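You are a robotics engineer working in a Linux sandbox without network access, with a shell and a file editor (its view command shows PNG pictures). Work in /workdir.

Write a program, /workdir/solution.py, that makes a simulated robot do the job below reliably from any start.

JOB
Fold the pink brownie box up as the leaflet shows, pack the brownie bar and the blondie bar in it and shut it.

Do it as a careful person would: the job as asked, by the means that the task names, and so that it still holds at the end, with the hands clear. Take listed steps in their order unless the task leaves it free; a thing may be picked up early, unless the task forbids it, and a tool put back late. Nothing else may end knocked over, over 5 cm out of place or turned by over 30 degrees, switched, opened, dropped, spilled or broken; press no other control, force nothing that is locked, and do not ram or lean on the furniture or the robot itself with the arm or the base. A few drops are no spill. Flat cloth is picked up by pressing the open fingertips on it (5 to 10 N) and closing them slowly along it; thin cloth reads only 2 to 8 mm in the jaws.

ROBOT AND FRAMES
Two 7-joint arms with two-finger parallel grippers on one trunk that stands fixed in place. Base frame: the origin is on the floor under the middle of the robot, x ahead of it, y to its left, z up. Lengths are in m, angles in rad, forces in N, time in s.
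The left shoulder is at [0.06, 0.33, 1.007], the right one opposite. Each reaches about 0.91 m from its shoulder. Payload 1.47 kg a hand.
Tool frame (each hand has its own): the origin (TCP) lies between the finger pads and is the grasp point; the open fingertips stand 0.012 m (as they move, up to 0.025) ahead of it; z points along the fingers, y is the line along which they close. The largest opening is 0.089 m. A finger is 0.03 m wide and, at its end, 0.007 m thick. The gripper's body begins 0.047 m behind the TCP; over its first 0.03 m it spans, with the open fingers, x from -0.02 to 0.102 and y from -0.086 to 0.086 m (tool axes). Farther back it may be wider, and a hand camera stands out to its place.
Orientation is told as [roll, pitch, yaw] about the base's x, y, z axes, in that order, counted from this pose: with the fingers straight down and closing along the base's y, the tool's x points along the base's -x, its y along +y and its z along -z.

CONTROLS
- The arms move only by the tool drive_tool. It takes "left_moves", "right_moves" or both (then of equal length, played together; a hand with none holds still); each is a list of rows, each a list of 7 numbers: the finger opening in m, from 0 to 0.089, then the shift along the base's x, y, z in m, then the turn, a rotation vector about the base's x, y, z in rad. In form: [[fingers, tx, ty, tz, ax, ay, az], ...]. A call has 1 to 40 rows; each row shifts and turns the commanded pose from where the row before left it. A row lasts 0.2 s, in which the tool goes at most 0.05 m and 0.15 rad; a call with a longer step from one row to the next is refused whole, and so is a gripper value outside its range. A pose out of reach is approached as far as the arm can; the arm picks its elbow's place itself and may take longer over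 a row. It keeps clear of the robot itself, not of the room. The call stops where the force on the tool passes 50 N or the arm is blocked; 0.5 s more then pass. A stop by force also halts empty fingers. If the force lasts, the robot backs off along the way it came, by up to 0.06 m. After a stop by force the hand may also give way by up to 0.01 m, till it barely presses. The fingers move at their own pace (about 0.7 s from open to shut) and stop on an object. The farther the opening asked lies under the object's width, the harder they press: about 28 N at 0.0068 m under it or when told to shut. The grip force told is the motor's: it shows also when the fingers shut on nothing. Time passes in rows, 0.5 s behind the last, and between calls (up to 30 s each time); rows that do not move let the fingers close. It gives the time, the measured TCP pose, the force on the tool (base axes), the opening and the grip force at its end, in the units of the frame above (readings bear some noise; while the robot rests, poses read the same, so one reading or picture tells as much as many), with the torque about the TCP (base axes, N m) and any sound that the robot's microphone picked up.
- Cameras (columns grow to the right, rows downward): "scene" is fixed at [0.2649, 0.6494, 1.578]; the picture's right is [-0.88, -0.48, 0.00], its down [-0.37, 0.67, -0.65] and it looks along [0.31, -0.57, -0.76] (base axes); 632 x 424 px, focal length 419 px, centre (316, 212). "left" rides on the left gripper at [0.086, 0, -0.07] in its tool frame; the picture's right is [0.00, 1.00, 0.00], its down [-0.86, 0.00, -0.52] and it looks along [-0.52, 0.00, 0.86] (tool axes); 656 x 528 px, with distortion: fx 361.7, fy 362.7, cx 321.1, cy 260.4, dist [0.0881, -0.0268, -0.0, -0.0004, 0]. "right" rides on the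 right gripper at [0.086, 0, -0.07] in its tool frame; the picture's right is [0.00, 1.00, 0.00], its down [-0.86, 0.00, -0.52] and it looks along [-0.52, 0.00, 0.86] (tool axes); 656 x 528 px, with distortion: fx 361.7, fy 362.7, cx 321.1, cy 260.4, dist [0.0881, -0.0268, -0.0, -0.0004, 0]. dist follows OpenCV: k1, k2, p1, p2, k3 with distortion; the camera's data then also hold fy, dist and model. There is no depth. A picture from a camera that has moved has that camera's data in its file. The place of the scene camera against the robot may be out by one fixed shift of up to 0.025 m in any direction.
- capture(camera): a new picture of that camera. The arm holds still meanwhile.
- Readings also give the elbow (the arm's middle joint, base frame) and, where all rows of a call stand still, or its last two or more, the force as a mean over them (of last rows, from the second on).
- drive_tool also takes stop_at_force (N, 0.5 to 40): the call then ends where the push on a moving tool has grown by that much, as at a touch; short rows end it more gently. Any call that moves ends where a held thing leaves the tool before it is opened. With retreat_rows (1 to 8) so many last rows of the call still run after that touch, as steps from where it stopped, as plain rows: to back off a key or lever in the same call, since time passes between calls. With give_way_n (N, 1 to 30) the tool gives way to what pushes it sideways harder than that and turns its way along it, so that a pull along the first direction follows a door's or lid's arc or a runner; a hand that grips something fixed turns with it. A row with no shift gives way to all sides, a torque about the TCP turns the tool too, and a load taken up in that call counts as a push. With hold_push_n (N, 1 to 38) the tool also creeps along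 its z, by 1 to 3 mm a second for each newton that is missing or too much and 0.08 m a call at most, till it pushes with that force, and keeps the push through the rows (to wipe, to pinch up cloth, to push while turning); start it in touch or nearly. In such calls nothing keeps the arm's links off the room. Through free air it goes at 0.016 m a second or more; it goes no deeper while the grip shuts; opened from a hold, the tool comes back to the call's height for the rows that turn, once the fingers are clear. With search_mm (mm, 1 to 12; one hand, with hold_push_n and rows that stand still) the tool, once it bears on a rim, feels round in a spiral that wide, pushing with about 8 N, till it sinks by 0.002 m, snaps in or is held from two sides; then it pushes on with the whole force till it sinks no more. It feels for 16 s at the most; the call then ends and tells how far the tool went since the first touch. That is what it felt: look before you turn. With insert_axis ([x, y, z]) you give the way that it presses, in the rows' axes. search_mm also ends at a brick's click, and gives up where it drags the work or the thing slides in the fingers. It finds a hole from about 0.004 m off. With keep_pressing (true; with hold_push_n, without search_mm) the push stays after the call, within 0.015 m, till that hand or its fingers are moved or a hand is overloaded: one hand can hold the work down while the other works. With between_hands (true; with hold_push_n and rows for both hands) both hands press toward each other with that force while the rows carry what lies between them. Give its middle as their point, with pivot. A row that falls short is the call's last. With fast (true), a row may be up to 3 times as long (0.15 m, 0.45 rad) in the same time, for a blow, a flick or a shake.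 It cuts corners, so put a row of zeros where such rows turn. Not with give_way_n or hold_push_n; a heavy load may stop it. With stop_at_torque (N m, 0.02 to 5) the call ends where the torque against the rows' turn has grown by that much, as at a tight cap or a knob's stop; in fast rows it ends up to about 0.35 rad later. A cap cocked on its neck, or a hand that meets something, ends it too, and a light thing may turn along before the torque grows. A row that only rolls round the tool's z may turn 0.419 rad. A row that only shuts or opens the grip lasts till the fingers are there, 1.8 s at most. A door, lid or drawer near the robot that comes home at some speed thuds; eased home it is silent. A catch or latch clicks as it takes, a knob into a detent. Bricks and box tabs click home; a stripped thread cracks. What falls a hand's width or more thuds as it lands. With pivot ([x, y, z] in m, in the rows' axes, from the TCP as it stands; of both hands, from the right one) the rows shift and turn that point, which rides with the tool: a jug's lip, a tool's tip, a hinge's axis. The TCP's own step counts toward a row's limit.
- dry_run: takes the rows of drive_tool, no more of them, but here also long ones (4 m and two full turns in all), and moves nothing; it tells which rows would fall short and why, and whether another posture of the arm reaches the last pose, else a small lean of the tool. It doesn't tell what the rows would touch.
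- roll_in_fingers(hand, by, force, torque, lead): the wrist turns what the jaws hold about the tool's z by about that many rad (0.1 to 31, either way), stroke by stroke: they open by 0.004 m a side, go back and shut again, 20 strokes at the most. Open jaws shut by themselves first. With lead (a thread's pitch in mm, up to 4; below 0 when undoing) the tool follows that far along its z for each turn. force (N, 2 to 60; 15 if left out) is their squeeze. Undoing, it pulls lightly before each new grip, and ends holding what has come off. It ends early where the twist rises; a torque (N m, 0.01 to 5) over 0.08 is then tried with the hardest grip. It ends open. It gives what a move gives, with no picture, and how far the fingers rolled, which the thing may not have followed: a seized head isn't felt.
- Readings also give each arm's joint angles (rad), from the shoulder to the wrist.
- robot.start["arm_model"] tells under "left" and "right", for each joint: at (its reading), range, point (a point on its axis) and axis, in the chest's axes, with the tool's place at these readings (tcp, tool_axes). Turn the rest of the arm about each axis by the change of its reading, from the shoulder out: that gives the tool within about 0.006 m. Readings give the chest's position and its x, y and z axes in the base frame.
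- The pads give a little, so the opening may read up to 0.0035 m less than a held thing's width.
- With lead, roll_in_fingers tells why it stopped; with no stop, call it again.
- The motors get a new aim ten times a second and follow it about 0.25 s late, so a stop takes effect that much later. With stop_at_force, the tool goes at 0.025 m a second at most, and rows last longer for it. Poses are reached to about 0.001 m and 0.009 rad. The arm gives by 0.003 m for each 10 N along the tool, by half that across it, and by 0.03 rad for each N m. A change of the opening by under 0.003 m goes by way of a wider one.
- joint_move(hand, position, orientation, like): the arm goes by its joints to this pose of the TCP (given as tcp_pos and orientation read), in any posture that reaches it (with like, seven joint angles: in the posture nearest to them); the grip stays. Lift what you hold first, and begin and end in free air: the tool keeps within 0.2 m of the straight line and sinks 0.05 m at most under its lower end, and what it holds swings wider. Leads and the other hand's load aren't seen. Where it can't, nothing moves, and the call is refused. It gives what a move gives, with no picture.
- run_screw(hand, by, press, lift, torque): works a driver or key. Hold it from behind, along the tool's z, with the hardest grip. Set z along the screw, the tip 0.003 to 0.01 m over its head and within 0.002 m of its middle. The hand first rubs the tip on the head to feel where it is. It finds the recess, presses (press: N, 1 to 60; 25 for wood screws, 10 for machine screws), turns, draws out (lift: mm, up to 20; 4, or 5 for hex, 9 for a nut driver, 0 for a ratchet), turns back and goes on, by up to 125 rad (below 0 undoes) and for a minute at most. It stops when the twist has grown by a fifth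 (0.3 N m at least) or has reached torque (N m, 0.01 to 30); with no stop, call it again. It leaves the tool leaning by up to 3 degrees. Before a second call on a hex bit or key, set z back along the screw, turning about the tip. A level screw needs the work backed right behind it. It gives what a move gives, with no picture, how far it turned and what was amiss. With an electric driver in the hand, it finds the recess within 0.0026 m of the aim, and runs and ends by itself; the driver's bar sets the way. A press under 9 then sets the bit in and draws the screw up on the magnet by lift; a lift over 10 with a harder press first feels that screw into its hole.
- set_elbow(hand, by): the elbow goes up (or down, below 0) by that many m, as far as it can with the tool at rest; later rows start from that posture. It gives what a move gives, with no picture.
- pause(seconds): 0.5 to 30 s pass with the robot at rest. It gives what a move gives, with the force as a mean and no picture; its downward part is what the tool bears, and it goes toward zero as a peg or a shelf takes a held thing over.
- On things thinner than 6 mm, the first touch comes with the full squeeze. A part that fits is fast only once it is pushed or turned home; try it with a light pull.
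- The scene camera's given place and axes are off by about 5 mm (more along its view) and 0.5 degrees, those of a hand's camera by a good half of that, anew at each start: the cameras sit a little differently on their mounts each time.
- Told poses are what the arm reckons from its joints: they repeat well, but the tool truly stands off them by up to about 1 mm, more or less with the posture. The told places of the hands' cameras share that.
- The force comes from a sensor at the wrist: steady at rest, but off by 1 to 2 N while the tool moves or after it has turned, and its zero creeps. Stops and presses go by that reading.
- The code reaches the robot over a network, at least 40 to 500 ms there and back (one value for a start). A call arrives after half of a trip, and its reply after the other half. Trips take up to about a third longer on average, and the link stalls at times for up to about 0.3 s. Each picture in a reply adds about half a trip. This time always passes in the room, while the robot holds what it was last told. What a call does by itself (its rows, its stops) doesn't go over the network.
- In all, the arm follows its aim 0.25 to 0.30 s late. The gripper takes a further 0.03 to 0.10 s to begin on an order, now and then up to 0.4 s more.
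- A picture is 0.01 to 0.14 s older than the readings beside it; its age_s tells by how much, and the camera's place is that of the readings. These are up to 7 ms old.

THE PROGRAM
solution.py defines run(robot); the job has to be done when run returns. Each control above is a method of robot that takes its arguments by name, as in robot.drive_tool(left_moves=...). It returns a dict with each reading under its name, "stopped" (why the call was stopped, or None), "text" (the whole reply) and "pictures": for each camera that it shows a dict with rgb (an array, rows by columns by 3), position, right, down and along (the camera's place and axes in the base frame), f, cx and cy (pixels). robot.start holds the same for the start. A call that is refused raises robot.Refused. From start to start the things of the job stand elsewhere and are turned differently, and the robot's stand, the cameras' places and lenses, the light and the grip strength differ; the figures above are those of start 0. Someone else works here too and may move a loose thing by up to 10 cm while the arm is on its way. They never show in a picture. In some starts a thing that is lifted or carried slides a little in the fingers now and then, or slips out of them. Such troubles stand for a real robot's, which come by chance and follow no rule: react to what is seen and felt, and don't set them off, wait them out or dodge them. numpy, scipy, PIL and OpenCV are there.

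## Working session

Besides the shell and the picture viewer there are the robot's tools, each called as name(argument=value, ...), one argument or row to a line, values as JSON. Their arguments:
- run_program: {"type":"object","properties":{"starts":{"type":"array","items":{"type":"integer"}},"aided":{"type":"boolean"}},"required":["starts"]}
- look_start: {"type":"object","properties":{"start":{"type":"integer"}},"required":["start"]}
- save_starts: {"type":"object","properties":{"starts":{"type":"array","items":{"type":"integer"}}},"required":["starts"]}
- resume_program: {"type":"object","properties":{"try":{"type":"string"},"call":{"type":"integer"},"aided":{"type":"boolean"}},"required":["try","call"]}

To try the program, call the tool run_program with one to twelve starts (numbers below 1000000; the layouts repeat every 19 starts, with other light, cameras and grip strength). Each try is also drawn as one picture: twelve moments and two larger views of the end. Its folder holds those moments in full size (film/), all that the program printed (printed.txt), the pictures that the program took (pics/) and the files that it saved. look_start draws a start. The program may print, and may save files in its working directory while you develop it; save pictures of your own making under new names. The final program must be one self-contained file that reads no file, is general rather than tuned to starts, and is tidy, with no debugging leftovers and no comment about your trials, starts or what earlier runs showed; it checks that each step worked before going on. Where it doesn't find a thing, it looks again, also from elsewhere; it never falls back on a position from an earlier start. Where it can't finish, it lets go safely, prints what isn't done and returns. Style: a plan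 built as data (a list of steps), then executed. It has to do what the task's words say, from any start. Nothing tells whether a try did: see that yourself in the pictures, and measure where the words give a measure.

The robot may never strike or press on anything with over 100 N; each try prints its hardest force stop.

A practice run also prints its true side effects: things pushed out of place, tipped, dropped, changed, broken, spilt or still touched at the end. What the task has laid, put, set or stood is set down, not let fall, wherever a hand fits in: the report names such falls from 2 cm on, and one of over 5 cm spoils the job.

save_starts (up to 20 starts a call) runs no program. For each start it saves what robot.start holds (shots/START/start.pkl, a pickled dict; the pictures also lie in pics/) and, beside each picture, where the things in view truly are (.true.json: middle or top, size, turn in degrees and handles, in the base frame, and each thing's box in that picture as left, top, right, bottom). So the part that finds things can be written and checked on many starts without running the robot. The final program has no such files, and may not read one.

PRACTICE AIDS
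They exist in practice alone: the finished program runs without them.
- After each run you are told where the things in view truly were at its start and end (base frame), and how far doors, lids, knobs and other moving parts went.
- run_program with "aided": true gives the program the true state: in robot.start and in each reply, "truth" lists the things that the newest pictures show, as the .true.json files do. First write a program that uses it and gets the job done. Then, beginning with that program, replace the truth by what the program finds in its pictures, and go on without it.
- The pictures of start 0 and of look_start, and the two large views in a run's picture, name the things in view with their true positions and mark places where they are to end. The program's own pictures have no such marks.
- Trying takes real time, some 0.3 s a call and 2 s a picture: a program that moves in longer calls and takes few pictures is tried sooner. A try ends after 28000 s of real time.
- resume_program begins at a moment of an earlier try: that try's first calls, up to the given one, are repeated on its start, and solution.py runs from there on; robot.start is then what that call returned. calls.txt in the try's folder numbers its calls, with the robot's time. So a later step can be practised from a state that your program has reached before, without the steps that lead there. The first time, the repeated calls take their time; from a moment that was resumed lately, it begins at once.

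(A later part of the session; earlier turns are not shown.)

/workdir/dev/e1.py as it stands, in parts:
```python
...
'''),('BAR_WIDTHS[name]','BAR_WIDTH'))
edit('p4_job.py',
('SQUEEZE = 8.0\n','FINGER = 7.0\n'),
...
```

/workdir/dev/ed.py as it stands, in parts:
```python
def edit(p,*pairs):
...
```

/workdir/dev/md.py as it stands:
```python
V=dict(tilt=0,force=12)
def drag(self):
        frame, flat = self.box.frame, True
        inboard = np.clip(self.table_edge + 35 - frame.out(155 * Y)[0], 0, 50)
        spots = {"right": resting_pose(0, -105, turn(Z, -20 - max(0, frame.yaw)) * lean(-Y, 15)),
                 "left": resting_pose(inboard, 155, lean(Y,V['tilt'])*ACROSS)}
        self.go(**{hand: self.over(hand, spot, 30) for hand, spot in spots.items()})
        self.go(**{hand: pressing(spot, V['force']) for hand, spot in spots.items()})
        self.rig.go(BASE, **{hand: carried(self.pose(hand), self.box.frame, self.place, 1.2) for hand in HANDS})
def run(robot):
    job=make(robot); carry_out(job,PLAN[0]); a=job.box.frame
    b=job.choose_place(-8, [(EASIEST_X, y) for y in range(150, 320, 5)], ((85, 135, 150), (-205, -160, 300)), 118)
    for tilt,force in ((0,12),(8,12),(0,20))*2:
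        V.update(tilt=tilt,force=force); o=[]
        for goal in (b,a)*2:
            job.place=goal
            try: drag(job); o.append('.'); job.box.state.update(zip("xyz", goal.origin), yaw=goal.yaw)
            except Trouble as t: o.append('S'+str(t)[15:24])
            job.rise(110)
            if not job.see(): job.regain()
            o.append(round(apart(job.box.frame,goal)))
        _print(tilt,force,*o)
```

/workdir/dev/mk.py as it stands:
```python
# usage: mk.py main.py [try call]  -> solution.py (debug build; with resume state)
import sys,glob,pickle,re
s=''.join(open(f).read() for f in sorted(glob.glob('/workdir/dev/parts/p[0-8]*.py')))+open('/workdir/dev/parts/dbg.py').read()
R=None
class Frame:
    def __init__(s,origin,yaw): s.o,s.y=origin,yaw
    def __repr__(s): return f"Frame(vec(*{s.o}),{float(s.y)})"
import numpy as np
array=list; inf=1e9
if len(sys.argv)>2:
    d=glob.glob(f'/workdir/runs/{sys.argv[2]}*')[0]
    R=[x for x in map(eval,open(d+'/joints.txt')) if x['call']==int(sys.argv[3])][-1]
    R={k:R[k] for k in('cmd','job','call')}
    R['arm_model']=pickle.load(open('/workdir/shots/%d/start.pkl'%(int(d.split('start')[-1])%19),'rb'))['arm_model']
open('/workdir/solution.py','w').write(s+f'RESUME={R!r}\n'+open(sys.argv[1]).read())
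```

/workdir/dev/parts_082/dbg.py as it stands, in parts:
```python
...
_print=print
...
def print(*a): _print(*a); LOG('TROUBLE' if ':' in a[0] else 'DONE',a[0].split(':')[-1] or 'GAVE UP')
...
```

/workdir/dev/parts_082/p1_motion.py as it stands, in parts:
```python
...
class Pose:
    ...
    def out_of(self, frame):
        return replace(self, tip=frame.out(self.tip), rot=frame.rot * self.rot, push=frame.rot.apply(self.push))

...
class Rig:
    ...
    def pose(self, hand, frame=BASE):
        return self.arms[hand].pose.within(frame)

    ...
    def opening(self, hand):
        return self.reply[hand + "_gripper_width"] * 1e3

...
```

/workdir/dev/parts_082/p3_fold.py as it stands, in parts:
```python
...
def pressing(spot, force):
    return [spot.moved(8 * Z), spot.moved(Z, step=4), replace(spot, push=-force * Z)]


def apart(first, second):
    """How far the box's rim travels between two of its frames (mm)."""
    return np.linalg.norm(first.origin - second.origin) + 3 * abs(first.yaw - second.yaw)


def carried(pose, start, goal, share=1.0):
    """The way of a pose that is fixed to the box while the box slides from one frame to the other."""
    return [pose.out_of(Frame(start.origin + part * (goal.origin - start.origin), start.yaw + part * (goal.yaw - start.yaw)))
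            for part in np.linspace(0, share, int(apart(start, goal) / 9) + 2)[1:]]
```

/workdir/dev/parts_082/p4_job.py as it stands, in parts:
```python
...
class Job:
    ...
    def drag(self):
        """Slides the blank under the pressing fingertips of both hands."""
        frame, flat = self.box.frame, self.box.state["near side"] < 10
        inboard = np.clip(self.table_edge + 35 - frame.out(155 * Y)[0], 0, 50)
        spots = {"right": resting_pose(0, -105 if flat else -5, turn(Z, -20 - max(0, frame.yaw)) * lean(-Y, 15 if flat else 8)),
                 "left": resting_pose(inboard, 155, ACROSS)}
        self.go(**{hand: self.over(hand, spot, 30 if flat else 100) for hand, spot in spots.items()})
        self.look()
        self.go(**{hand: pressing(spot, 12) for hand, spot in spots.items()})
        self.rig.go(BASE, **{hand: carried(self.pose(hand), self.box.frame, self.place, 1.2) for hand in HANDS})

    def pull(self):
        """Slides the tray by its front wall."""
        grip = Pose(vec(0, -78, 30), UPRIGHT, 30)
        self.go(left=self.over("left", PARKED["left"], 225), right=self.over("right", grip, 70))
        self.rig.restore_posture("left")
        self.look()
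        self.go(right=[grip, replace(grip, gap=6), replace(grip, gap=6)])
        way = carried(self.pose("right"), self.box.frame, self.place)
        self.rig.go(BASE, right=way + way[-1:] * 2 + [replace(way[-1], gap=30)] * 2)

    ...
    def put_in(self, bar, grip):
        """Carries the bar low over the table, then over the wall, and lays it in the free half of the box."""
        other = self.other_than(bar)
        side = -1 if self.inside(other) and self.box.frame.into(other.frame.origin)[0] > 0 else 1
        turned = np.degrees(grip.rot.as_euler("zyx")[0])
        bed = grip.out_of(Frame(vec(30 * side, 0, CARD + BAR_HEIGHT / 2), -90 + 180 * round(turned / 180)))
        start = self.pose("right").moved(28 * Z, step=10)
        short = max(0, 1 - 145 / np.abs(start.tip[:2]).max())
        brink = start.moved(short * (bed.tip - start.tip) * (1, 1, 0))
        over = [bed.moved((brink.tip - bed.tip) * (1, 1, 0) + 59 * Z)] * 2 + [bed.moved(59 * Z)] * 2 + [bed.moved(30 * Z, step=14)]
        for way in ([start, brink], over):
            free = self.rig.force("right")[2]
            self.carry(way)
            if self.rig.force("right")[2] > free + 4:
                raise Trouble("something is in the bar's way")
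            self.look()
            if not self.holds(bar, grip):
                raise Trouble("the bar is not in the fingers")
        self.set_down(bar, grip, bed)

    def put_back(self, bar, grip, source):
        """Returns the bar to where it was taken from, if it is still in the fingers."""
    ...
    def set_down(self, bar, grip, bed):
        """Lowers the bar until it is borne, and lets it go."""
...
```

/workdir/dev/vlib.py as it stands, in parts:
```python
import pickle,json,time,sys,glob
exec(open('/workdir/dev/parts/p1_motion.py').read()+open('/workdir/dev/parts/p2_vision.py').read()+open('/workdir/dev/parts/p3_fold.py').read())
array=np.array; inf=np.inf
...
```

run_program(
  starts=[126,123,85,66],
)

```text
start 126: the program ran to its end; ended at 302 s after 160 calls; force stops 9, the hardest at 67 N; side effects: none; picture: runs/089_start126/film.png
truly, at the start (base frame, m): pink brownie box middle [0.383, 0.038, 0.785], turned -8.0 degrees; brownie bar middle [0.515, -0.253, 0.8], turned 84.0 degrees; pink brownie box inside top [0.383, 0.039, 0.787], turned -8.0 degrees; blondie bar middle [0.425, -0.243, 0.8], turned 84.0 degrees; serving slab middle [0.47, -0.248, 0.787], turned 84.0 degrees; pink brownie box inner wall middle [0.361, -0.121, 0.785], turned to 0.0 degrees (shut 90.0, open 0.0); pink brownie box back wall middle [0.398, 0.142, 0.785], turned to -0.0 degrees (shut 90.0, open 0.0); pink brownie box wall top middle [0.365, -0.094, 0.785], turned to -0.0 degrees (shut 90.0, open 0.0); pink brownie box left side middle [0.283, 0.052, 0.785], turned to -0.0 degrees (shut 90.0, open 0.0); pink brownie box right side middle [0.483, 0.023, 0.785], turned to -0.0 degrees (shut 90.0, open 0.0); pink brownie box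 right front ear middle [0.468, -0.083, 0.785], turned to -0.0 degrees (shut 90.0, open 0.0); pink brownie box left back ear middle [0.298, 0.156, 0.785], turned to 0.0 degrees (shut 90.0, open 0.0); pink brownie box right back ear middle [0.497, 0.128, 0.785], turned to 0.0 degrees (shut 90.0, open 0.0); pink brownie box front wall middle [0.368, -0.067, 0.785], turned to -0.0 degrees (shut 90.0, open 0.0); pink brownie box left front ear middle [0.269, -0.055, 0.785], turned to -0.0 degrees (shut 90.0, open 0.0); pink brownie box lid middle [0.412, 0.242, 0.785], turned to 0.0 degrees (shut 90.0, open 0.0)
truly, at the end (base frame, m): pink brownie box middle [0.39, 0.045, 0.785], turned -8.0 degrees; brownie bar middle [0.515, -0.253, 0.8], turned 84.0 degrees; pink brownie box inside top [0.39, 0.046, 0.787], turned -8.0 degrees; blondie bar middle [0.425, -0.243, 0.8], turned 84.0 degrees; pink brownie box front wall middle [0.376, -0.06, 0.785], turned to -0.0 degrees (shut 90.0, open 0.0); pink brownie box wall top middle [0.373, -0.087, 0.785], turned to 1.4 degrees (shut 90.0, open 0.0); pink brownie box inner wall middle [0.369, -0.114, 0.786], turned to 0.2 degrees (shut 90.0, open 0.0); pink brownie box back wall middle [0.404, 0.149, 0.785], turned to -0.0 degrees (shut 90.0, open 0.0); pink brownie box lid middle [0.417, 0.249, 0.785], turned to 0.0 degrees (shut 90.0, open 0.0); pink brownie box right front ear middle [0.476, -0.075, 0.785], turned to 0.2 degrees (shut 90.0, open 0.0); pink brownie box left front ear middle [0.276, -0.049, 0.785], turned to 0.2 degrees (shut 90.0, open 0.0); pink brownie box right lid wing middle [0.507, 0.24, 0.785], turned to 1.2 degrees (shut 90.0, open 0.0); pink brownie box left lid wing middle [0.328, 0.264, 0.785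], turned to 1.2 degrees (shut 90.0, open 0.0); pink brownie box right back ear middle [0.504, 0.136, 0.785], turned to 0.2 degrees (shut 90.0, open 0.0); pink brownie box left back ear middle [0.304, 0.162, 0.785], turned to 0.5 degrees (shut 90.0, open 0.0); pink brownie box lid flap middle [0.43, 0.344, 0.785], turned to 0.9 degrees (shut 90.0, open 0.0)
truly, parts that move: pink brownie box inner wall turns from 90 (shut) to 0 (open) degrees: 0 at the start, 0 to 0.9 on the way, 0.2 at the end; pink brownie box back wall turns from 90 (shut) to 0 (open) degrees: -0 at the start, -0.3 to 0.1 on the way, -0 at the end; pink brownie box wall top turns from 90 (shut) to 0 (open) degrees: -0 at the start, -0.6 to 1.4 on the way, 1.4 at the end; pink brownie box left side turns from 90 (shut) to 0 (open) degrees: -0 at the start, -0 to 0.3 on the way, 0.3 at the end; pink brownie box right side turns from 90 (shut) to 0 (open) degrees: -0 at the start, -0 to 0.4 on the way, 0.4 at the end; pink brownie box right front ear turns from 90 (shut) to 0 (open) degrees: -0 at the start, -0 to 0.2 on the way, 0.2 at the end; pink brownie box left back ear turns from 90 (shut) to 0 (open) degrees: 0 at the start, 0 to 0.6 on the way, 0.5 at the end; pink brownie box right back ear turns from 90 (shut) to 0 (open) degrees: 0 at the start, 0 to 0.2 on the way, 0.2 at the end
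0 12 . 13 . 14 . 11 . 14
8 12 . 8 . 19 . 8 . 19
0 20 S3 (right  138 . 3 S4 (left h 136 . 3
0 12 . 18 S15 (left  75 . 8 S18 (left  37
8 12 . 10 S14 (right 81 S6 (left h 38 . 23
0 20 S5 (right  135 . 5 S5 (right  145 S5 (right  11

start 123: the program ran to its end; ended at 268 s after 165 calls; force stops 8, the hardest at 50 N; side effects: none; picture: runs/089_start123/film.png
truly, at the start (base frame, m): pink brownie box middle [0.369, 0.223, 0.785], turned 11.0 degrees; brownie bar middle [0.354, -0.059, 0.8], turned -77.0 degrees; pink brownie box inside top [0.369, 0.225, 0.787], turned 11.0 degrees; blondie bar middle [0.442, -0.039, 0.8], turned -77.0 degrees; pink brownie box right back ear middle [0.449, 0.345, 0.785], turned to 0.0 degrees (shut 90.0, open 0.0); pink brownie box back wall middle [0.35, 0.327, 0.785], turned to -0.0 degrees (shut 90.0, open 0.0); pink brownie box right lid wing middle [0.42, 0.446, 0.785], turned to 0.0 degrees (shut 90.0, open 0.0); pink brownie box lid middle [0.331, 0.426, 0.785], turned to 0.0 degrees (shut 90.0, open 0.0); pink brownie box right side middle [0.468, 0.242, 0.785], turned to -0.0 degrees (shut 90.0, open 0.0); serving slab middle [0.398, -0.049, 0.787], turned -77.0 degrees; pink brownie box left back ear middle [0.251, 0.308, 0.785], turned to 0.0 degrees (shut 90.0, open 0.0); pink brownie box left lid wing middle [0.242, 0.412, 0.785], turned to 0.0 degrees (shut 90.0, open 0.0); pink brownie box lid flap middle [0.314, 0.52, 0.785], turned to 0.0 degrees (shut 90.0, open 0.0); pink brownie box left side middle [0.27, 0.205, 0.785], turned to -0.0 degrees (shut 90.0, open 0.0); pink brownie box inner wall middle [0.399, 0.066, 0.785], turned to 0.0 degrees (shut 90.0, open 0.0); pink brownie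 box wall top middle [0.394, 0.092, 0.785], turned to -0.0 degrees (shut 90.0, open 0.0)
truly, at the end (base frame, m): pink brownie box middle [0.37, 0.223, 0.785], turned 9.0 degrees; brownie bar middle [0.354, -0.059, 0.8], turned -77.0 degrees; pink brownie box inside top [0.37, 0.225, 0.787], turned 9.0 degrees; blondie bar middle [0.442, -0.039, 0.8], turned -77.0 degrees; pink brownie box front wall middle [0.387, 0.119, 0.785], turned to -0.0 degrees (shut 90.0, open 0.0); pink brownie box wall top middle [0.392, 0.092, 0.785], turned to 1.3 degrees (shut 90.0, open 0.0); pink brownie box inner wall middle [0.396, 0.065, 0.786], turned to -0.0 degrees (shut 90.0, open 0.0); pink brownie box back wall middle [0.353, 0.328, 0.785], turned to -0.0 degrees (shut 90.0, open 0.0); pink brownie box lid middle [0.337, 0.427, 0.785], turned to 0.0 degrees (shut 90.0, open 0.0); pink brownie box left front ear middle [0.288, 0.101, 0.785], turned to 0.1 degrees (shut 90.0, open 0.0); pink brownie box left lid wing middle [0.247, 0.416, 0.785], turned to 1.1 degrees (shut 90.0, open 0.0); pink brownie box right front ear middle [0.487, 0.134, 0.785], turned to 0.1 degrees (shut 90.0, open 0.0); pink brownie box left back ear middle [0.254, 0.311, 0.785], turned to 0.0 degrees (shut 90.0, open 0.0); pink brownie box right lid wing middle [0.426, 0.445, 0.785], turned to 0.7 degrees (shut 90.0, open 0.0); pink brownie box right back ear middle [0.452, 0.343, 0.785], turned to 0.0 degrees (shut 90.0, open 0.0); pink brownie box left side middle [0.271, 0.207, 0.785], turned to 0.2 degrees (shut 90.0, open 0.0)
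truly, parts that move: pink brownie box right back ear turns from 90 (shut) to 0 (open) degrees: 0 at the start, 0 to 0 on the way, 0 at the end; pink brownie box back wall turns from 90 (shut) to 0 (open) degrees: -0 at the start, -0.1 to -0 on the way, -0 at the end; pink brownie box right lid wing turns from 90 (shut) to 0 (open) degrees: 0 at the start, 0 to 0.7 on the way, 0.7 at the end; pink brownie box lid turns from 90 (shut) to 0 (open) degrees: 0 at the start, 0 to 0.1 on the way, 0 at the end; pink brownie box right side turns from 90 (shut) to 0 (open) degrees: -0 at the start, -0 to 0.1 on the way, 0.1 at the end; pink brownie box left back ear turns from 90 (shut) to 0 (open) degrees: 0 at the start, 0 to 0 on the way, 0 at the end; pink brownie box left lid wing turns from 90 (shut) to 0 (open) degrees: 0 at the start, 0 to 1.1 on the way, 1.1 at the end; pink brownie box lid flap turns from 90 (shut) to 0 (open) degrees: 0 at the start, 0 to 0.9 on the way, 0.8 at the end
0 12 S5 (left h 157 . 3 S3 (left h 172 . 3
8 12 . 20 . 30 . 18 . 32
0 20 S3 (left h 144 . 14 S3 (left h 164 . 11
0 12 . 19 . 18 S11 (left  89 . 14
8 12 . 19 . 30 S4 (left h 139 . 17
0 20 S10 (left  89 . 7 S3 (left h 164 . 5

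start 85: the program ran to its end; ended at 261 s after 163 calls; force stops 6, the hardest at 50 N; side effects: none; picture: runs/089_start85/film.png
truly, at the start (base frame, m): pink brownie box middle [0.369, 0.223, 0.785], turned 11.0 degrees; brownie bar middle [0.354, -0.059, 0.8], turned -77.0 degrees; pink brownie box inside top [0.369, 0.225, 0.787], turned 11.0 degrees; blondie bar middle [0.442, -0.039, 0.8], turned -77.0 degrees; pink brownie box right back ear middle [0.449, 0.345, 0.785], turned to 0.0 degrees (shut 90.0, open 0.0); pink brownie box back wall middle [0.35, 0.327, 0.785], turned to -0.0 degrees (shut 90.0, open 0.0); pink brownie box right lid wing middle [0.42, 0.446, 0.785], turned to 0.0 degrees (shut 90.0, open 0.0); pink brownie box right side middle [0.468, 0.242, 0.785], turned to -0.0 degrees (shut 90.0, open 0.0); pink brownie box lid middle [0.331, 0.426, 0.785], turned to 0.0 degrees (shut 90.0, open 0.0); serving slab middle [0.398, -0.049, 0.787], turned -77.0 degrees; pink brownie box left back ear middle [0.251, 0.308, 0.785], turned to 0.0 degrees (shut 90.0, open 0.0); pink brownie box left lid wing middle [0.242, 0.412, 0.785], turned to 0.0 degrees (shut 90.0, open 0.0); pink brownie box lid flap middle [0.314, 0.52, 0.785], turned to 0.0 degrees (shut 90.0, open 0.0); pink brownie box right front ear middle [0.488, 0.136, 0.785], turned to -0.0 degrees (shut 90.0, open 0.0); pink brownie box left side middle [0.27, 0.205, 0.785], turned to -0.0 degrees (shut 90.0, open 0.0); pink brownie box inner wall middle [0.399, 0.066, 0.785], turned to 0.0 degrees (shut 90.0, open 0.0)
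truly, at the end (base frame, m): pink brownie box middle [0.371, 0.224, 0.785], turned 9.0 degrees; brownie bar middle [0.354, -0.059, 0.8], turned -77.0 degrees; pink brownie box inside top [0.371, 0.225, 0.787], turned 9.0 degrees; blondie bar middle [0.442, -0.039, 0.8], turned -77.0 degrees; pink brownie box front wall middle [0.388, 0.119, 0.785], turned to -0.0 degrees (shut 90.0, open 0.0); pink brownie box wall top middle [0.392, 0.092, 0.785], turned to 1.2 degrees (shut 90.0, open 0.0); pink brownie box inner wall middle [0.396, 0.065, 0.786], turned to -0.0 degrees (shut 90.0, open 0.0); pink brownie box back wall middle [0.354, 0.328, 0.785], turned to -0.0 degrees (shut 90.0, open 0.0); pink brownie box lid middle [0.339, 0.427, 0.785], turned to 0.0 degrees (shut 90.0, open 0.0); pink brownie box left lid wing middle [0.249, 0.416, 0.785], turned to 0.9 degrees (shut 90.0, open 0.0); pink brownie box left front ear middle [0.289, 0.102, 0.785], turned to 0.2 degrees (shut 90.0, open 0.0); pink brownie box right front ear middle [0.487, 0.133, 0.785], turned to 0.1 degrees (shut 90.0, open 0.0); pink brownie box left back ear middle [0.255, 0.312, 0.785], turned to 0.2 degrees (shut 90.0, open 0.0); pink brownie box right lid wing middle [0.428, 0.445, 0.785], turned to 0.7 degrees (shut 90.0, open 0.0); pink brownie box right back ear middle [0.454, 0.343, 0.785], turned to 0.1 degrees (shut 90.0, open 0.0); pink brownie box left side middle [0.272, 0.208, 0.785], turned to 0.3 degrees (shut 90.0, open 0.0)
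truly, parts that move: pink brownie box right back ear turns from 90 (shut) to 0 (open) degrees: 0 at the start, 0 to 0.1 on the way, 0.1 at the end; pink brownie box back wall turns from 90 (shut) to 0 (open) degrees: -0 at the start, -0.1 to 0.1 on the way, -0 at the end; pink brownie box right lid wing turns from 90 (shut) to 0 (open) degrees: 0 at the start, 0 to 0.7 on the way, 0.7 at the end; pink brownie box right side turns from 90 (shut) to 0 (open) degrees: -0 at the start, -0 to 0.2 on the way, 0.2 at the end; pink brownie box lid turns from 90 (shut) to 0 (open) degrees: 0 at the start, -0.1 to 0.1 on the way, 0 at the end; pink brownie box left back ear turns from 90 (shut) to 0 (open) degrees: 0 at the start, 0 to 0.2 on the way, 0.2 at the end; pink brownie box left lid wing turns from 90 (shut) to 0 (open) degrees: 0 at the start, 0 to 0.9 on the way, 0.9 at the end; pink brownie box lid flap turns from 90 (shut) to 0 (open) degrees: 0 at the start, 0 to 0 on the way, 0 at the end
0 12 . 21 . 19 . 19 . 19
8 12 . 20 . 33 S6 (left h 117 . 20
0 20 S3 (left h 153 . 13 S4 (left h 149 . 7
0 12 . 18 . 21 . 18 . 21
8 12 . 21 . 33 S5 (left h 120 . 21
0 20 S4 (left h 147 . 12 S3 (left h 161 . 7

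start 66: the program ran to its end; ended at 273 s after 164 calls; force stops 6, the hardest at 50 N; side effects: none; picture: runs/089_start66/film.png
truly, at the start (base frame, m): pink brownie box middle [0.369, 0.223, 0.785], turned 11.0 degrees; brownie bar middle [0.354, -0.059, 0.8], turned -77.0 degrees; pink brownie box inside top [0.369, 0.225, 0.787], turned 11.0 degrees; blondie bar middle [0.442, -0.039, 0.8], turned -77.0 degrees; serving slab middle [0.398, -0.049, 0.787], turned -77.0 degrees; pink brownie box inner wall middle [0.399, 0.066, 0.785], turned to 0.0 degrees (shut 90.0, open 0.0); pink brownie box wall top middle [0.394, 0.092, 0.785], turned to -0.0 degrees (shut 90.0, open 0.0); pink brownie box front wall middle [0.389, 0.119, 0.785], turned to -0.0 degrees (shut 90.0, open 0.0); pink brownie box right front ear middle [0.488, 0.136, 0.785], turned to -0.0 degrees (shut 90.0, open 0.0); pink brownie box back wall middle [0.35, 0.327, 0.785], turned to -0.0 degrees (shut 90.0, open 0.0); pink brownie box right back ear middle [0.449, 0.345, 0.785], turned to 0.0 degrees (shut 90.0, open 0.0); pink brownie box left front ear middle [0.29, 0.099, 0.785], turned to -0.0 degrees (shut 90.0, open 0.0); pink brownie box right side middle [0.468, 0.242, 0.785], turned to -0.0 degrees (shut 90.0, open 0.0); pink brownie box left back ear middle [0.251, 0.308, 0.785], turned to 0.0 degrees (shut 90.0, open 0.0); pink brownie box left side middle [0.27, 0.205, 0.785], turned to -0.0 degrees (shut 90.0, open 0.0); pink brownie box lid middle [0.331, 0.426, 0.785], turned to 0.0 degrees (shut 90.0, open 0.0)
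truly, at the end (base frame, m): pink brownie box middle [0.37, 0.223, 0.785], turned 9.0 degrees; brownie bar middle [0.354, -0.059, 0.8], turned -77.0 degrees; pink brownie box inside top [0.37, 0.225, 0.787], turned 9.0 degrees; blondie bar middle [0.442, -0.039, 0.8], turned -77.0 degrees; pink brownie box front wall middle [0.386, 0.119, 0.785], turned to -0.0 degrees (shut 90.0, open 0.0); pink brownie box wall top middle [0.39, 0.092, 0.785], turned to 1.3 degrees (shut 90.0, open 0.0); pink brownie box inner wall middle [0.394, 0.065, 0.786], turned to -0.0 degrees (shut 90.0, open 0.0); pink brownie box back wall middle [0.354, 0.328, 0.785], turned to -0.0 degrees (shut 90.0, open 0.0); pink brownie box lid middle [0.339, 0.427, 0.785], turned to 0.0 degrees (shut 90.0, open 0.0); pink brownie box left lid wing middle [0.249, 0.416, 0.785], turned to 1.2 degrees (shut 90.0, open 0.0); pink brownie box left back ear middle [0.255, 0.312, 0.785], turned to 0.1 degrees (shut 90.0, open 0.0); pink brownie box left front ear middle [0.287, 0.102, 0.785], turned to 0.2 degrees (shut 90.0, open 0.0); pink brownie box right front ear middle [0.486, 0.132, 0.785], turned to 0.1 degrees (shut 90.0, open 0.0); pink brownie box right lid wing middle [0.428, 0.444, 0.785], turned to 1.1 degrees (shut 90.0, open 0.0); pink brownie box right back ear middle [0.453, 0.342, 0.785], turned to 0.0 degrees (shut 90.0, open 0.0); pink brownie box left side middle [0.27, 0.208, 0.785], turned to 0.3 degrees (shut 90.0, open 0.0)
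truly, parts that move: pink brownie box inner wall turns from 90 (shut) to 0 (open) degrees: 0 at the start, 0 to 0 on the way, -0 at the end; pink brownie box wall top turns from 90 (shut) to 0 (open) degrees: -0 at the start, -0 to 1.5 on the way, 1.3 at the end; pink brownie box front wall turns from 90 (shut) to 0 (open) degrees: -0 at the start, -0.1 to -0 on the way, -0 at the end; pink brownie box right front ear turns from 90 (shut) to 0 (open) degrees: -0 at the start, -0 to 0.1 on the way, 0.1 at the end; pink brownie box back wall turns from 90 (shut) to 0 (open) degrees: -0 at the start, -0.1 to -0 on the way, -0 at the end; pink brownie box right back ear turns from 90 (shut) to 0 (open) degrees: 0 at the start, 0 to 0 on the way, 0 at the end; pink brownie box left front ear turns from 90 (shut) to 0 (open) degrees: -0 at the start, -0 to 0.4 on the way, 0.2 at the end; pink brownie box right side turns from 90 (shut) to 0 (open) degrees: -0 at the start, -0 to 0.3 on the way, 0.3 at the end
0 12 S3 (left h 172 . 1 . 17 . 16
8 12 S5 (left h 148 . 9 . 17 . 27
0 20 . 19 S20 (left  48 S8 (left h 73 . 9
0 12 . 18 . 18 . 19 . 17
8 12 . 21 . 27 . 17 . 28
0 20 S3 (left h 153 . 8 S10 (left  99 . 7
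```

```bash
cd /workdir/dev; grep -h SURVEY ../runs/089_start12[36]/log.txt | cut -c1-100; grep -h "stopped" ../runs/089_start126/log.txt | cut -c1-170; python3 - <<'E'
s=open('md.py').read()
s=s.replace("carried(self.pose(hand), self.box.frame, self.place, 1.2) for","carried(self.pose(hand), self.box.frame, self.place, 1.2) for")
s=s.replace("def drag(self):","""def carried(pose, start, goal, share=1.0):
    return [pose.out_of(Frame(start.origin + part * (goal.origin - start.origin), start.yaw + part * (goal.yaw - start.yaw)))
            for part in np.linspace(0, share, int(apart(start, goal) / V['step']) + 2)[1:]]
def drag(self):""")
s=s.replace("for tilt,force in ((0,12),(8,12),(0,20))*2:","for step,force in ((4.5,20),(4.5,12),(9,7),(4.5,7),(4.5,12),(9,7),(4.5,7)):").replace("V.update(tilt=tilt,force=force)","V.update(step=step,force=force)").replace("_print(tilt,","_print(step,").replace("(b,a)*2","(b,a)*3")
open('md.py','w').write(s)
E
python3 mk.py md.py
```

```text
  SURVEY at[368.9 222.6 783.7]10.8 edge 249 leaflet 691 [ 0.4 -1.6  7.2 -0.1  0.3  0.1] [ 0.7 -0.9 -
  SURVEY at[384.7  36.9 783.9]-7.8 edge 251 leaflet 681 [ 0.  -0.4  3.6 -0.1  0.  -0. ] [ 0.6  2.8  
148 #70 drag l[3.6 159.1 2.7]g0 F[1 1 1] r[4 -102.2 3.8]g0 F[-1 -1 3] stopped in row 3 (right hand): the force on the tool passed its limit at 50 N (the readings are from
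168 #82 drag l[8.1 167.9 2.7]g0 F[0 2 3] r[8.9 -91.9 4.1]g0 F[0 -0 4] stopped in row 4 (left hand): the force on the tool passed its limit at 50 N (the readings are from 
200 #100 drag l[-75.2 49.4 2.7]g0 F[-0 0 4] r[-76.1 -211.8 4]g0 F[-0 -0 3] stopped in row 15 (left hand): the force on the tool passed its limit at 50 N (the readings are
223 #112 drag l[-97 13.1 2.7]g0 F[-1 0 4] r[-95.7 -244.9 4.1]g0 F[-0 -1 3] stopped in row 18 (left hand): the force on the tool passed its limit at 50 N (the readings are
246 #124 drag l[-68 56.3 4.9]g0 F[0 0 1] r[-66.8 -202.5 3.7]g0 F[-1 0 4] stopped in row 14 (right hand): the force on the tool passed its limit at 50 N (the readings are 
255 #130 drag l[19.8 186.9 4.8]g0 F[1 1 1] r[20.9 -74 4]g0 F[0 -0 1] stopped in row 6 (left hand): the force on the tool passed its limit at 50 N (the readings are from a
274 #141 drag l[0.5 156.5 2.4]g0 F[-1 1 4] r[1.6 -104.3 3.5]g0 F[-0 -2 5] stopped in row 5 (right hand): the force on the tool passed its limit at 53 N (the readings are 
291 #152 drag l[2.1 156.4 2.6]g0 F[0 1 2] r[3.3 -102.9 3.3]g0 F[0 -3 7] stopped in row 5 (right hand): the force on the tool passed its limit at 67 N (the readings are fr
299 #157 drag l[1.1 156.3 2.7]g0 F[1 0 2] r[3.8 -103.2 3.3]g0 F[-1 -1 4] stopped in row 5 (right hand): the force on the tool passed its limit at 61 N (the readings are f
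```

run_program(
  starts=[126,123],
)

```text
start 126: the program ran to its end; ended at 611 s after 271 calls; force stops 8, the hardest at 50 N; side effects: none; picture: runs/090_start126/film.png
truly, at the start (base frame, m): pink brownie box middle [0.383, 0.038, 0.785], turned -8.0 degrees; brownie bar middle [0.515, -0.253, 0.8], turned 84.0 degrees; pink brownie box inside top [0.383, 0.039, 0.787], turned -8.0 degrees; blondie bar middle [0.425, -0.243, 0.8], turned 84.0 degrees; serving slab middle [0.47, -0.248, 0.787], turned 84.0 degrees; pink brownie box inner wall middle [0.361, -0.121, 0.785], turned to 0.0 degrees (shut 90.0, open 0.0); pink brownie box back wall middle [0.398, 0.142, 0.785], turned to -0.0 degrees (shut 90.0, open 0.0); pink brownie box wall top middle [0.365, -0.094, 0.785], turned to -0.0 degrees (shut 90.0, open 0.0); pink brownie box left side middle [0.283, 0.052, 0.785], turned to -0.0 degrees (shut 90.0, open 0.0); pink brownie box right side middle [0.483, 0.023, 0.785], turned to -0.0 degrees (shut 90.0, open 0.0); pink brownie box right front ear middle [0.468, -0.083, 0.785], turned to -0.0 degrees (shut 90.0, open 0.0); pink brownie box left back ear middle [0.298, 0.156, 0.785], turned to 0.0 degrees (shut 90.0, open 0.0); pink brownie box right back ear middle [0.497, 0.128, 0.785], turned to 0.0 degrees (shut 90.0, open 0.0); pink brownie box front wall middle [0.368, -0.067, 0.785], turned to -0.0 degrees (shut 90.0, open 0.0); pink brownie box left front ear middle [0.269, -0.055, 0.785], turned to -0.0 degrees (shut 90.0, open 0.0); pink brownie box lid middle [0.412, 0.242, 0.785], turned to 0.0 degrees (shut 90.0, open 0.0)
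truly, at the end (base frame, m): pink brownie box middle [0.397, 0.045, 0.785], turned -10.0 degrees; brownie bar middle [0.515, -0.253, 0.8], turned 84.0 degrees; pink brownie box inside top [0.397, 0.046, 0.787], turned -10.0 degrees; blondie bar middle [0.425, -0.243, 0.8], turned 84.0 degrees; pink brownie box wall top middle [0.373, -0.086, 0.785], turned to -0.1 degrees (shut 90.0, open 0.0); pink brownie box inner wall middle [0.368, -0.113, 0.785], turned to 0.1 degrees (shut 90.0, open 0.0); pink brownie box back wall middle [0.416, 0.149, 0.785], turned to -0.0 degrees (shut 90.0, open 0.0); pink brownie box front wall middle [0.378, -0.059, 0.785], turned to -0.0 degrees (shut 90.0, open 0.0); pink brownie box left back ear middle [0.317, 0.166, 0.785], turned to 0.6 degrees (shut 90.0, open 0.0); pink brownie box left front ear middle [0.279, -0.043, 0.785], turned to 0.2 degrees (shut 90.0, open 0.0); pink brownie box lid middle [0.434, 0.248, 0.785], turned to 0.0 degrees (shut 90.0, open 0.0); pink brownie box left lid wing middle [0.346, 0.267, 0.785], turned to 1.1 degrees (shut 90.0, open 0.0); pink brownie box right back ear middle [0.515, 0.13, 0.785], turned to 0.3 degrees (shut 90.0, open 0.0); pink brownie box right front ear middle [0.476, -0.079, 0.785], turned to 0.1 degrees (shut 90.0, open 0.0); pink brownie box left side middle [0.298, 0.063, 0.785], turned to 0.2 degrees (shut 90.0, open 0.0); pink brownie box right lid wing middle [0.524, 0.234, 0.785], turned to 1.2 degrees (shut 90.0, open 0.0)
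truly, parts that move: pink brownie box inner wall turns from 90 (shut) to 0 (open) degrees: 0 at the start, 0 to 0.2 on the way, 0.1 at the end; pink brownie box back wall turns from 90 (shut) to 0 (open) degrees: -0 at the start, -0.1 to -0 on the way, -0 at the end; pink brownie box wall top turns from 90 (shut) to 0 (open) degrees: -0 at the start, -0.2 to 1.4 on the way, -0.1 at the end; pink brownie box left side turns from 90 (shut) to 0 (open) degrees: -0 at the start, -0 to 0.3 on the way, 0.2 at the end; pink brownie box right side turns from 90 (shut) to 0 (open) degrees: -0 at the start, -0 to 0.4 on the way, 0.3 at the end; pink brownie box right front ear turns from 90 (shut) to 0 (open) degrees: -0 at the start, -0 to 0.2 on the way, 0.1 at the end; pink brownie box left back ear turns from 90 (shut) to 0 (open) degrees: 0 at the start, 0 to 0.8 on the way, 0.6 at the end; pink brownie box right back ear turns from 90 (shut) to 0 (open) degrees: 0 at the start, 0 to 0.3 on the way, 0.3 at the end
4.5 20 S34 (left  9 S36 (right 8 S6 (right  140 . 2 S7 (left h 126 . 2
4.5 12 . 21 . 22 . 24 . 20 . 24 S39 (left  11
9 7 . 11 . 30 . 12 . 31 . 12 . 25
4.5 7 . 16 . 18 . 19 . 27 . 18 . 25
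4.5 12 . 20 S30 (left  53 . 15 . 18 S9 (right  132 . 3
9 7 S13 (left  50 . 29 . 12 . 36 . 11 . 33
4.5 7 . 15 . 12 . 20 . 28 . 17 . 23

start 123: the program ran to its end; ended at 612 s after 292 calls; force stops 5, the hardest at 50 N; side effects: none; picture: runs/090_start123/film.png
truly, at the start (base frame, m): pink brownie box middle [0.369, 0.223, 0.785], turned 11.0 degrees; brownie bar middle [0.354, -0.059, 0.8], turned -77.0 degrees; pink brownie box inside top [0.369, 0.225, 0.787], turned 11.0 degrees; blondie bar middle [0.442, -0.039, 0.8], turned -77.0 degrees; pink brownie box right back ear middle [0.449, 0.345, 0.785], turned to 0.0 degrees (shut 90.0, open 0.0); pink brownie box back wall middle [0.35, 0.327, 0.785], turned to -0.0 degrees (shut 90.0, open 0.0); pink brownie box right lid wing middle [0.42, 0.446, 0.785], turned to 0.0 degrees (shut 90.0, open 0.0); pink brownie box lid middle [0.331, 0.426, 0.785], turned to 0.0 degrees (shut 90.0, open 0.0); pink brownie box right side middle [0.468, 0.242, 0.785], turned to -0.0 degrees (shut 90.0, open 0.0); serving slab middle [0.398, -0.049, 0.787], turned -77.0 degrees; pink brownie box left back ear middle [0.251, 0.308, 0.785], turned to 0.0 degrees (shut 90.0, open 0.0); pink brownie box left lid wing middle [0.242, 0.412, 0.785], turned to 0.0 degrees (shut 90.0, open 0.0); pink brownie box lid flap middle [0.314, 0.52, 0.785], turned to 0.0 degrees (shut 90.0, open 0.0); pink brownie box left side middle [0.27, 0.205, 0.785], turned to -0.0 degrees (shut 90.0, open 0.0); pink brownie box inner wall middle [0.399, 0.066, 0.785], turned to 0.0 degrees (shut 90.0, open 0.0); pink brownie box wall top middle [0.394, 0.092, 0.785], turned to -0.0 degrees (shut 90.0, open 0.0)
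truly, at the end (base frame, m): pink brownie box middle [0.369, 0.228, 0.785], turned 4.0 degrees; brownie bar middle [0.354, -0.059, 0.8], turned -77.0 degrees; pink brownie box inside top [0.369, 0.23, 0.787], turned 4.0 degrees; blondie bar middle [0.442, -0.039, 0.8], turned -77.0 degrees; pink brownie box front wall middle [0.377, 0.123, 0.785], turned to -0.0 degrees (shut 90.0, open 0.0); pink brownie box wall top middle [0.379, 0.095, 0.785], turned to 1.3 degrees (shut 90.0, open 0.0); pink brownie box inner wall middle [0.381, 0.068, 0.786], turned to -0.0 degrees (shut 90.0, open 0.0); pink brownie box left back ear middle [0.261, 0.326, 0.785], turned to 0.0 degrees (shut 90.0, open 0.0); pink brownie box back wall middle [0.361, 0.334, 0.785], turned to -0.0 degrees (shut 90.0, open 0.0); pink brownie box left lid wing middle [0.263, 0.43, 0.785], turned to 0.7 degrees (shut 90.0, open 0.0); pink brownie box lid middle [0.353, 0.434, 0.785], turned to 0.0 degrees (shut 90.0, open 0.0); pink brownie box left front ear middle [0.277, 0.114, 0.785], turned to 0.1 degrees (shut 90.0, open 0.0); pink brownie box right front ear middle [0.477, 0.129, 0.785], turned to 0.0 degrees (shut 90.0, open 0.0); pink brownie box left side middle [0.268, 0.221, 0.785], turned to 0.1 degrees (shut 90.0, open 0.0); serving slab middle [0.398, -0.049, 0.787], turned -77.0 degrees; pink brownie box right back ear middle [0.461, 0.341, 0.785], turned to 0.1 degrees (shut 90.0, open 0.0)
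truly, parts that move: pink brownie box right back ear turns from 90 (shut) to 0 (open) degrees: 0 at the start, 0 to 0.1 on the way, 0.1 at the end; pink brownie box back wall turns from 90 (shut) to 0 (open) degrees: -0 at the start, -0.1 to -0 on the way, -0 at the end; pink brownie box right lid wing turns from 90 (shut) to 0 (open) degrees: 0 at the start, 0 to 0.6 on the way, 0.5 at the end; pink brownie box lid turns from 90 (shut) to 0 (open) degrees: 0 at the start, 0 to 0.1 on the way, 0 at the end; pink brownie box right side turns from 90 (shut) to 0 (open) degrees: -0 at the start, -0 to 0.2 on the way, 0.2 at the end; pink brownie box left back ear turns from 90 (shut) to 0 (open) degrees: 0 at the start, 0 to 0 on the way, 0 at the end; pink brownie box left lid wing turns from 90 (shut) to 0 (open) degrees: 0 at the start, 0 to 0.8 on the way, 0.7 at the end; pink brownie box lid flap turns from 90 (shut) to 0 (open) degrees: 0 at the start, 0 to 1.2 on the way, 1 at the end
4.5 20 . 27 . 22 . 29 . 24 S7 (left h 181 . 3
4.5 12 . 22 . 16 . 23 . 15 . 24 . 16
9 7 . 22 . 27 S8 (left h 103 . 21 . 19 . 28
4.5 7 . 16 . 27 . 15 . 25 . 15 . 24
4.5 12 S16 (left  89 . 16 . 23 . 16 . 28 . 15
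9 7 S3 (left h 178 . 3 . 25 . 31 S5 (left h 122 . 17
4.5 7 . 15 . 26 . 19 . 24 . 17 . 25
```

```bash
cd /workdir/dev; for s in 123 126; do grep -h SEE ../runs/090_start$s/log.txt | tail -7 | cut -c1-40; grep -h " drag " ../runs/090_start$s/log.txt | tail -5 | cut -c1-120; done; grep -h SEE ../runs/090_start123/log.txt | head -2 | cut -c1-40;  python3 - <<'E'
import numpy as np
array=np.array; inf=np.inf
def Frame(**k): return k
for s in (123,126):
    L=[eval(l) for l in open(f'/workdir/runs/090_start{s}/joints.txt')]
    print(L[-1]['job']['place'],L[-5]['job']['place'])
E
for d in ../runs/081_start*; do sed -n '/STEP 1 /,/STEP 2 /p' $d/log.txt | grep -c rise; done | tr '\n' ' '
```

```text
  SEE at[374.1 224.8 783.7]6.8 {}  [(275
  SEE at[503.  255.3 783.7]-7.7 {}  [(27
  SEE at[370.1 226.8 783.7]3.5 {}  [(268
  SEE at[506.6 255.6 783.7]-7.5 {}  [(27
  SEE at[369.7 227.6 783.7]4.3 {}  [(269
  SEE at[505.9 255.4 783.7]-7.9 {}  [(27
  SEE at[368.6 228.5 783.7]4.5 {}  [(268
586 #281 drag l[0.6 154.5 2.6]g0 F[-2 -0 8] r[1 -105.4 3.7]g0 F[-1 -2 7]
594 #282 drag l[184.3 165.5 3.1]g0 F[-5 1 11] r[117.2 -86.5 3.7]g0 F[-3 -3 9]
598 #286 drag l[1.3 155 30.3]g0 F[-0 0 0] r[-0.1 -105.2 30]g0 F[0 -1 0]
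599 #287 drag l[0.7 155.1 3.2]g0 F[0 0 8] r[-0.4 -105 3.9]g0 F[-1 -2 8]
610 #289 drag l[-213.4 83.2 2.8]g0 F[2 4 7] r[-117.5 -159.1 3.6]g0 F[2 -0 6]
  SEE at[407.6  53.6 783.9]-9.4 {}  [(24
  SEE at[496.8 159.8 783.9]-8.1 {}  [(27
  SEE at[392.3  36.6 783.9]-9.3 {}  [(25
  SEE at[500.4 161.3 783.9]-7.6 {}  [(27
  SEE at[400.7  45.9 783.9]-11.0 {}  [(2
  SEE at[498.8 160.8 783.9]-8.1 {}  [(27
  SEE at[398.3  44.  783.9]-10.3 {}  [(2
584 #261 drag l[1.3 154.9 2.7]g0 F[-2 1 11] r[-0.7 -104.3 2.6]g0 F[-1 -3 11]
592 #262 drag l[67.6 295.9 2.6]g0 F[-1 -4 12] r[80.4 37.8 2.9]g0 F[-1 -3 9]
598 #266 drag l[2 155 28.9]g0 F[1 1 1] r[-1.2 -101.7 30.4]g0 F[0 1 0]
600 #267 drag l[2.1 155 2.5]g0 F[-2 -1 10] r[-1.7 -102.6 2.8]g0 F[1 -0 6]
608 #268 drag l[-110.7 -10.1 2.5]g0 F[2 5 10] r[-114.6 -266.2 2.7]g0 F[2 3 6]
  SEE at[507.7 256.4 783.7]-10.6 {}  [(2
  SEE at[351.4 224.4 783.7]12.2 {}  [(27
([368.8494965256876, 222.72973712329608, 783.7083328614447], 10.775251628707137) ([490.0, 250.0, 783.7083328614447], -8.0)
([384.65476063607485, 36.89985870001359, 783.8831872605198], -7.837726582189786) ([485.6547606360748, 150.0, 783.8831872605198], -8.0)
1 1 1 2 2 2 2 1 1 3 2 1 
```

```bash
cd /workdir/dev; python3 - <<'E'
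from ed import edit
edit('p3_fold.py',
 ('def carried(pose, start, goal, share=1.0):','def carried(pose, start, goal, step, share=1.0):'),
 ('int(apart(start, goal) / 9)','int(apart(start, goal) / step)'))
edit('p4_job.py',
 ('"""Slides the blank under the pressing fingertips of both hands."""','"""Slides the blank under the fingertips of both hands, lightly and slowly so that it does not jolt."""'),
 ('pressing(spot, 12) for hand','pressing(spot, 7) for hand'),
 ('self.box.frame, self.place, 1.2)','self.box.frame, self.place, 4.5, 1.1)'),
 ('carried(self.pose("right"), self.box.frame, self.place)','carried(self.pose("right"), self.box.frame, self.place, 9)'),
 ('''        self.set_down(bar, grip, bed)

    def put_back''','''        if self.rig.opening("right") < grip.gap + 0.9:
            print(f"The {bar.name} has given way in the fingers and may be squashed.")
        self.set_down(bar, grip, bed)

    def put_back'''))
E
sh all.sh x 2>&1 | tail -8; python3 mk.py main.py
```

```text
The brownie has given way in the fingers and may be squashed.
The blondie has given way in the fingers and may be squashed.
The brownie has given way in the fingers and may be squashed.
The blondie has given way in the fingers and may be squashed.
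The brownie has given way in the fingers and may be squashed.
The blondie has given way in the fingers and may be squashed.
The brownie has given way in the fingers and may be squashed.
The blondie has given way in the fingers and may be squashed.
```

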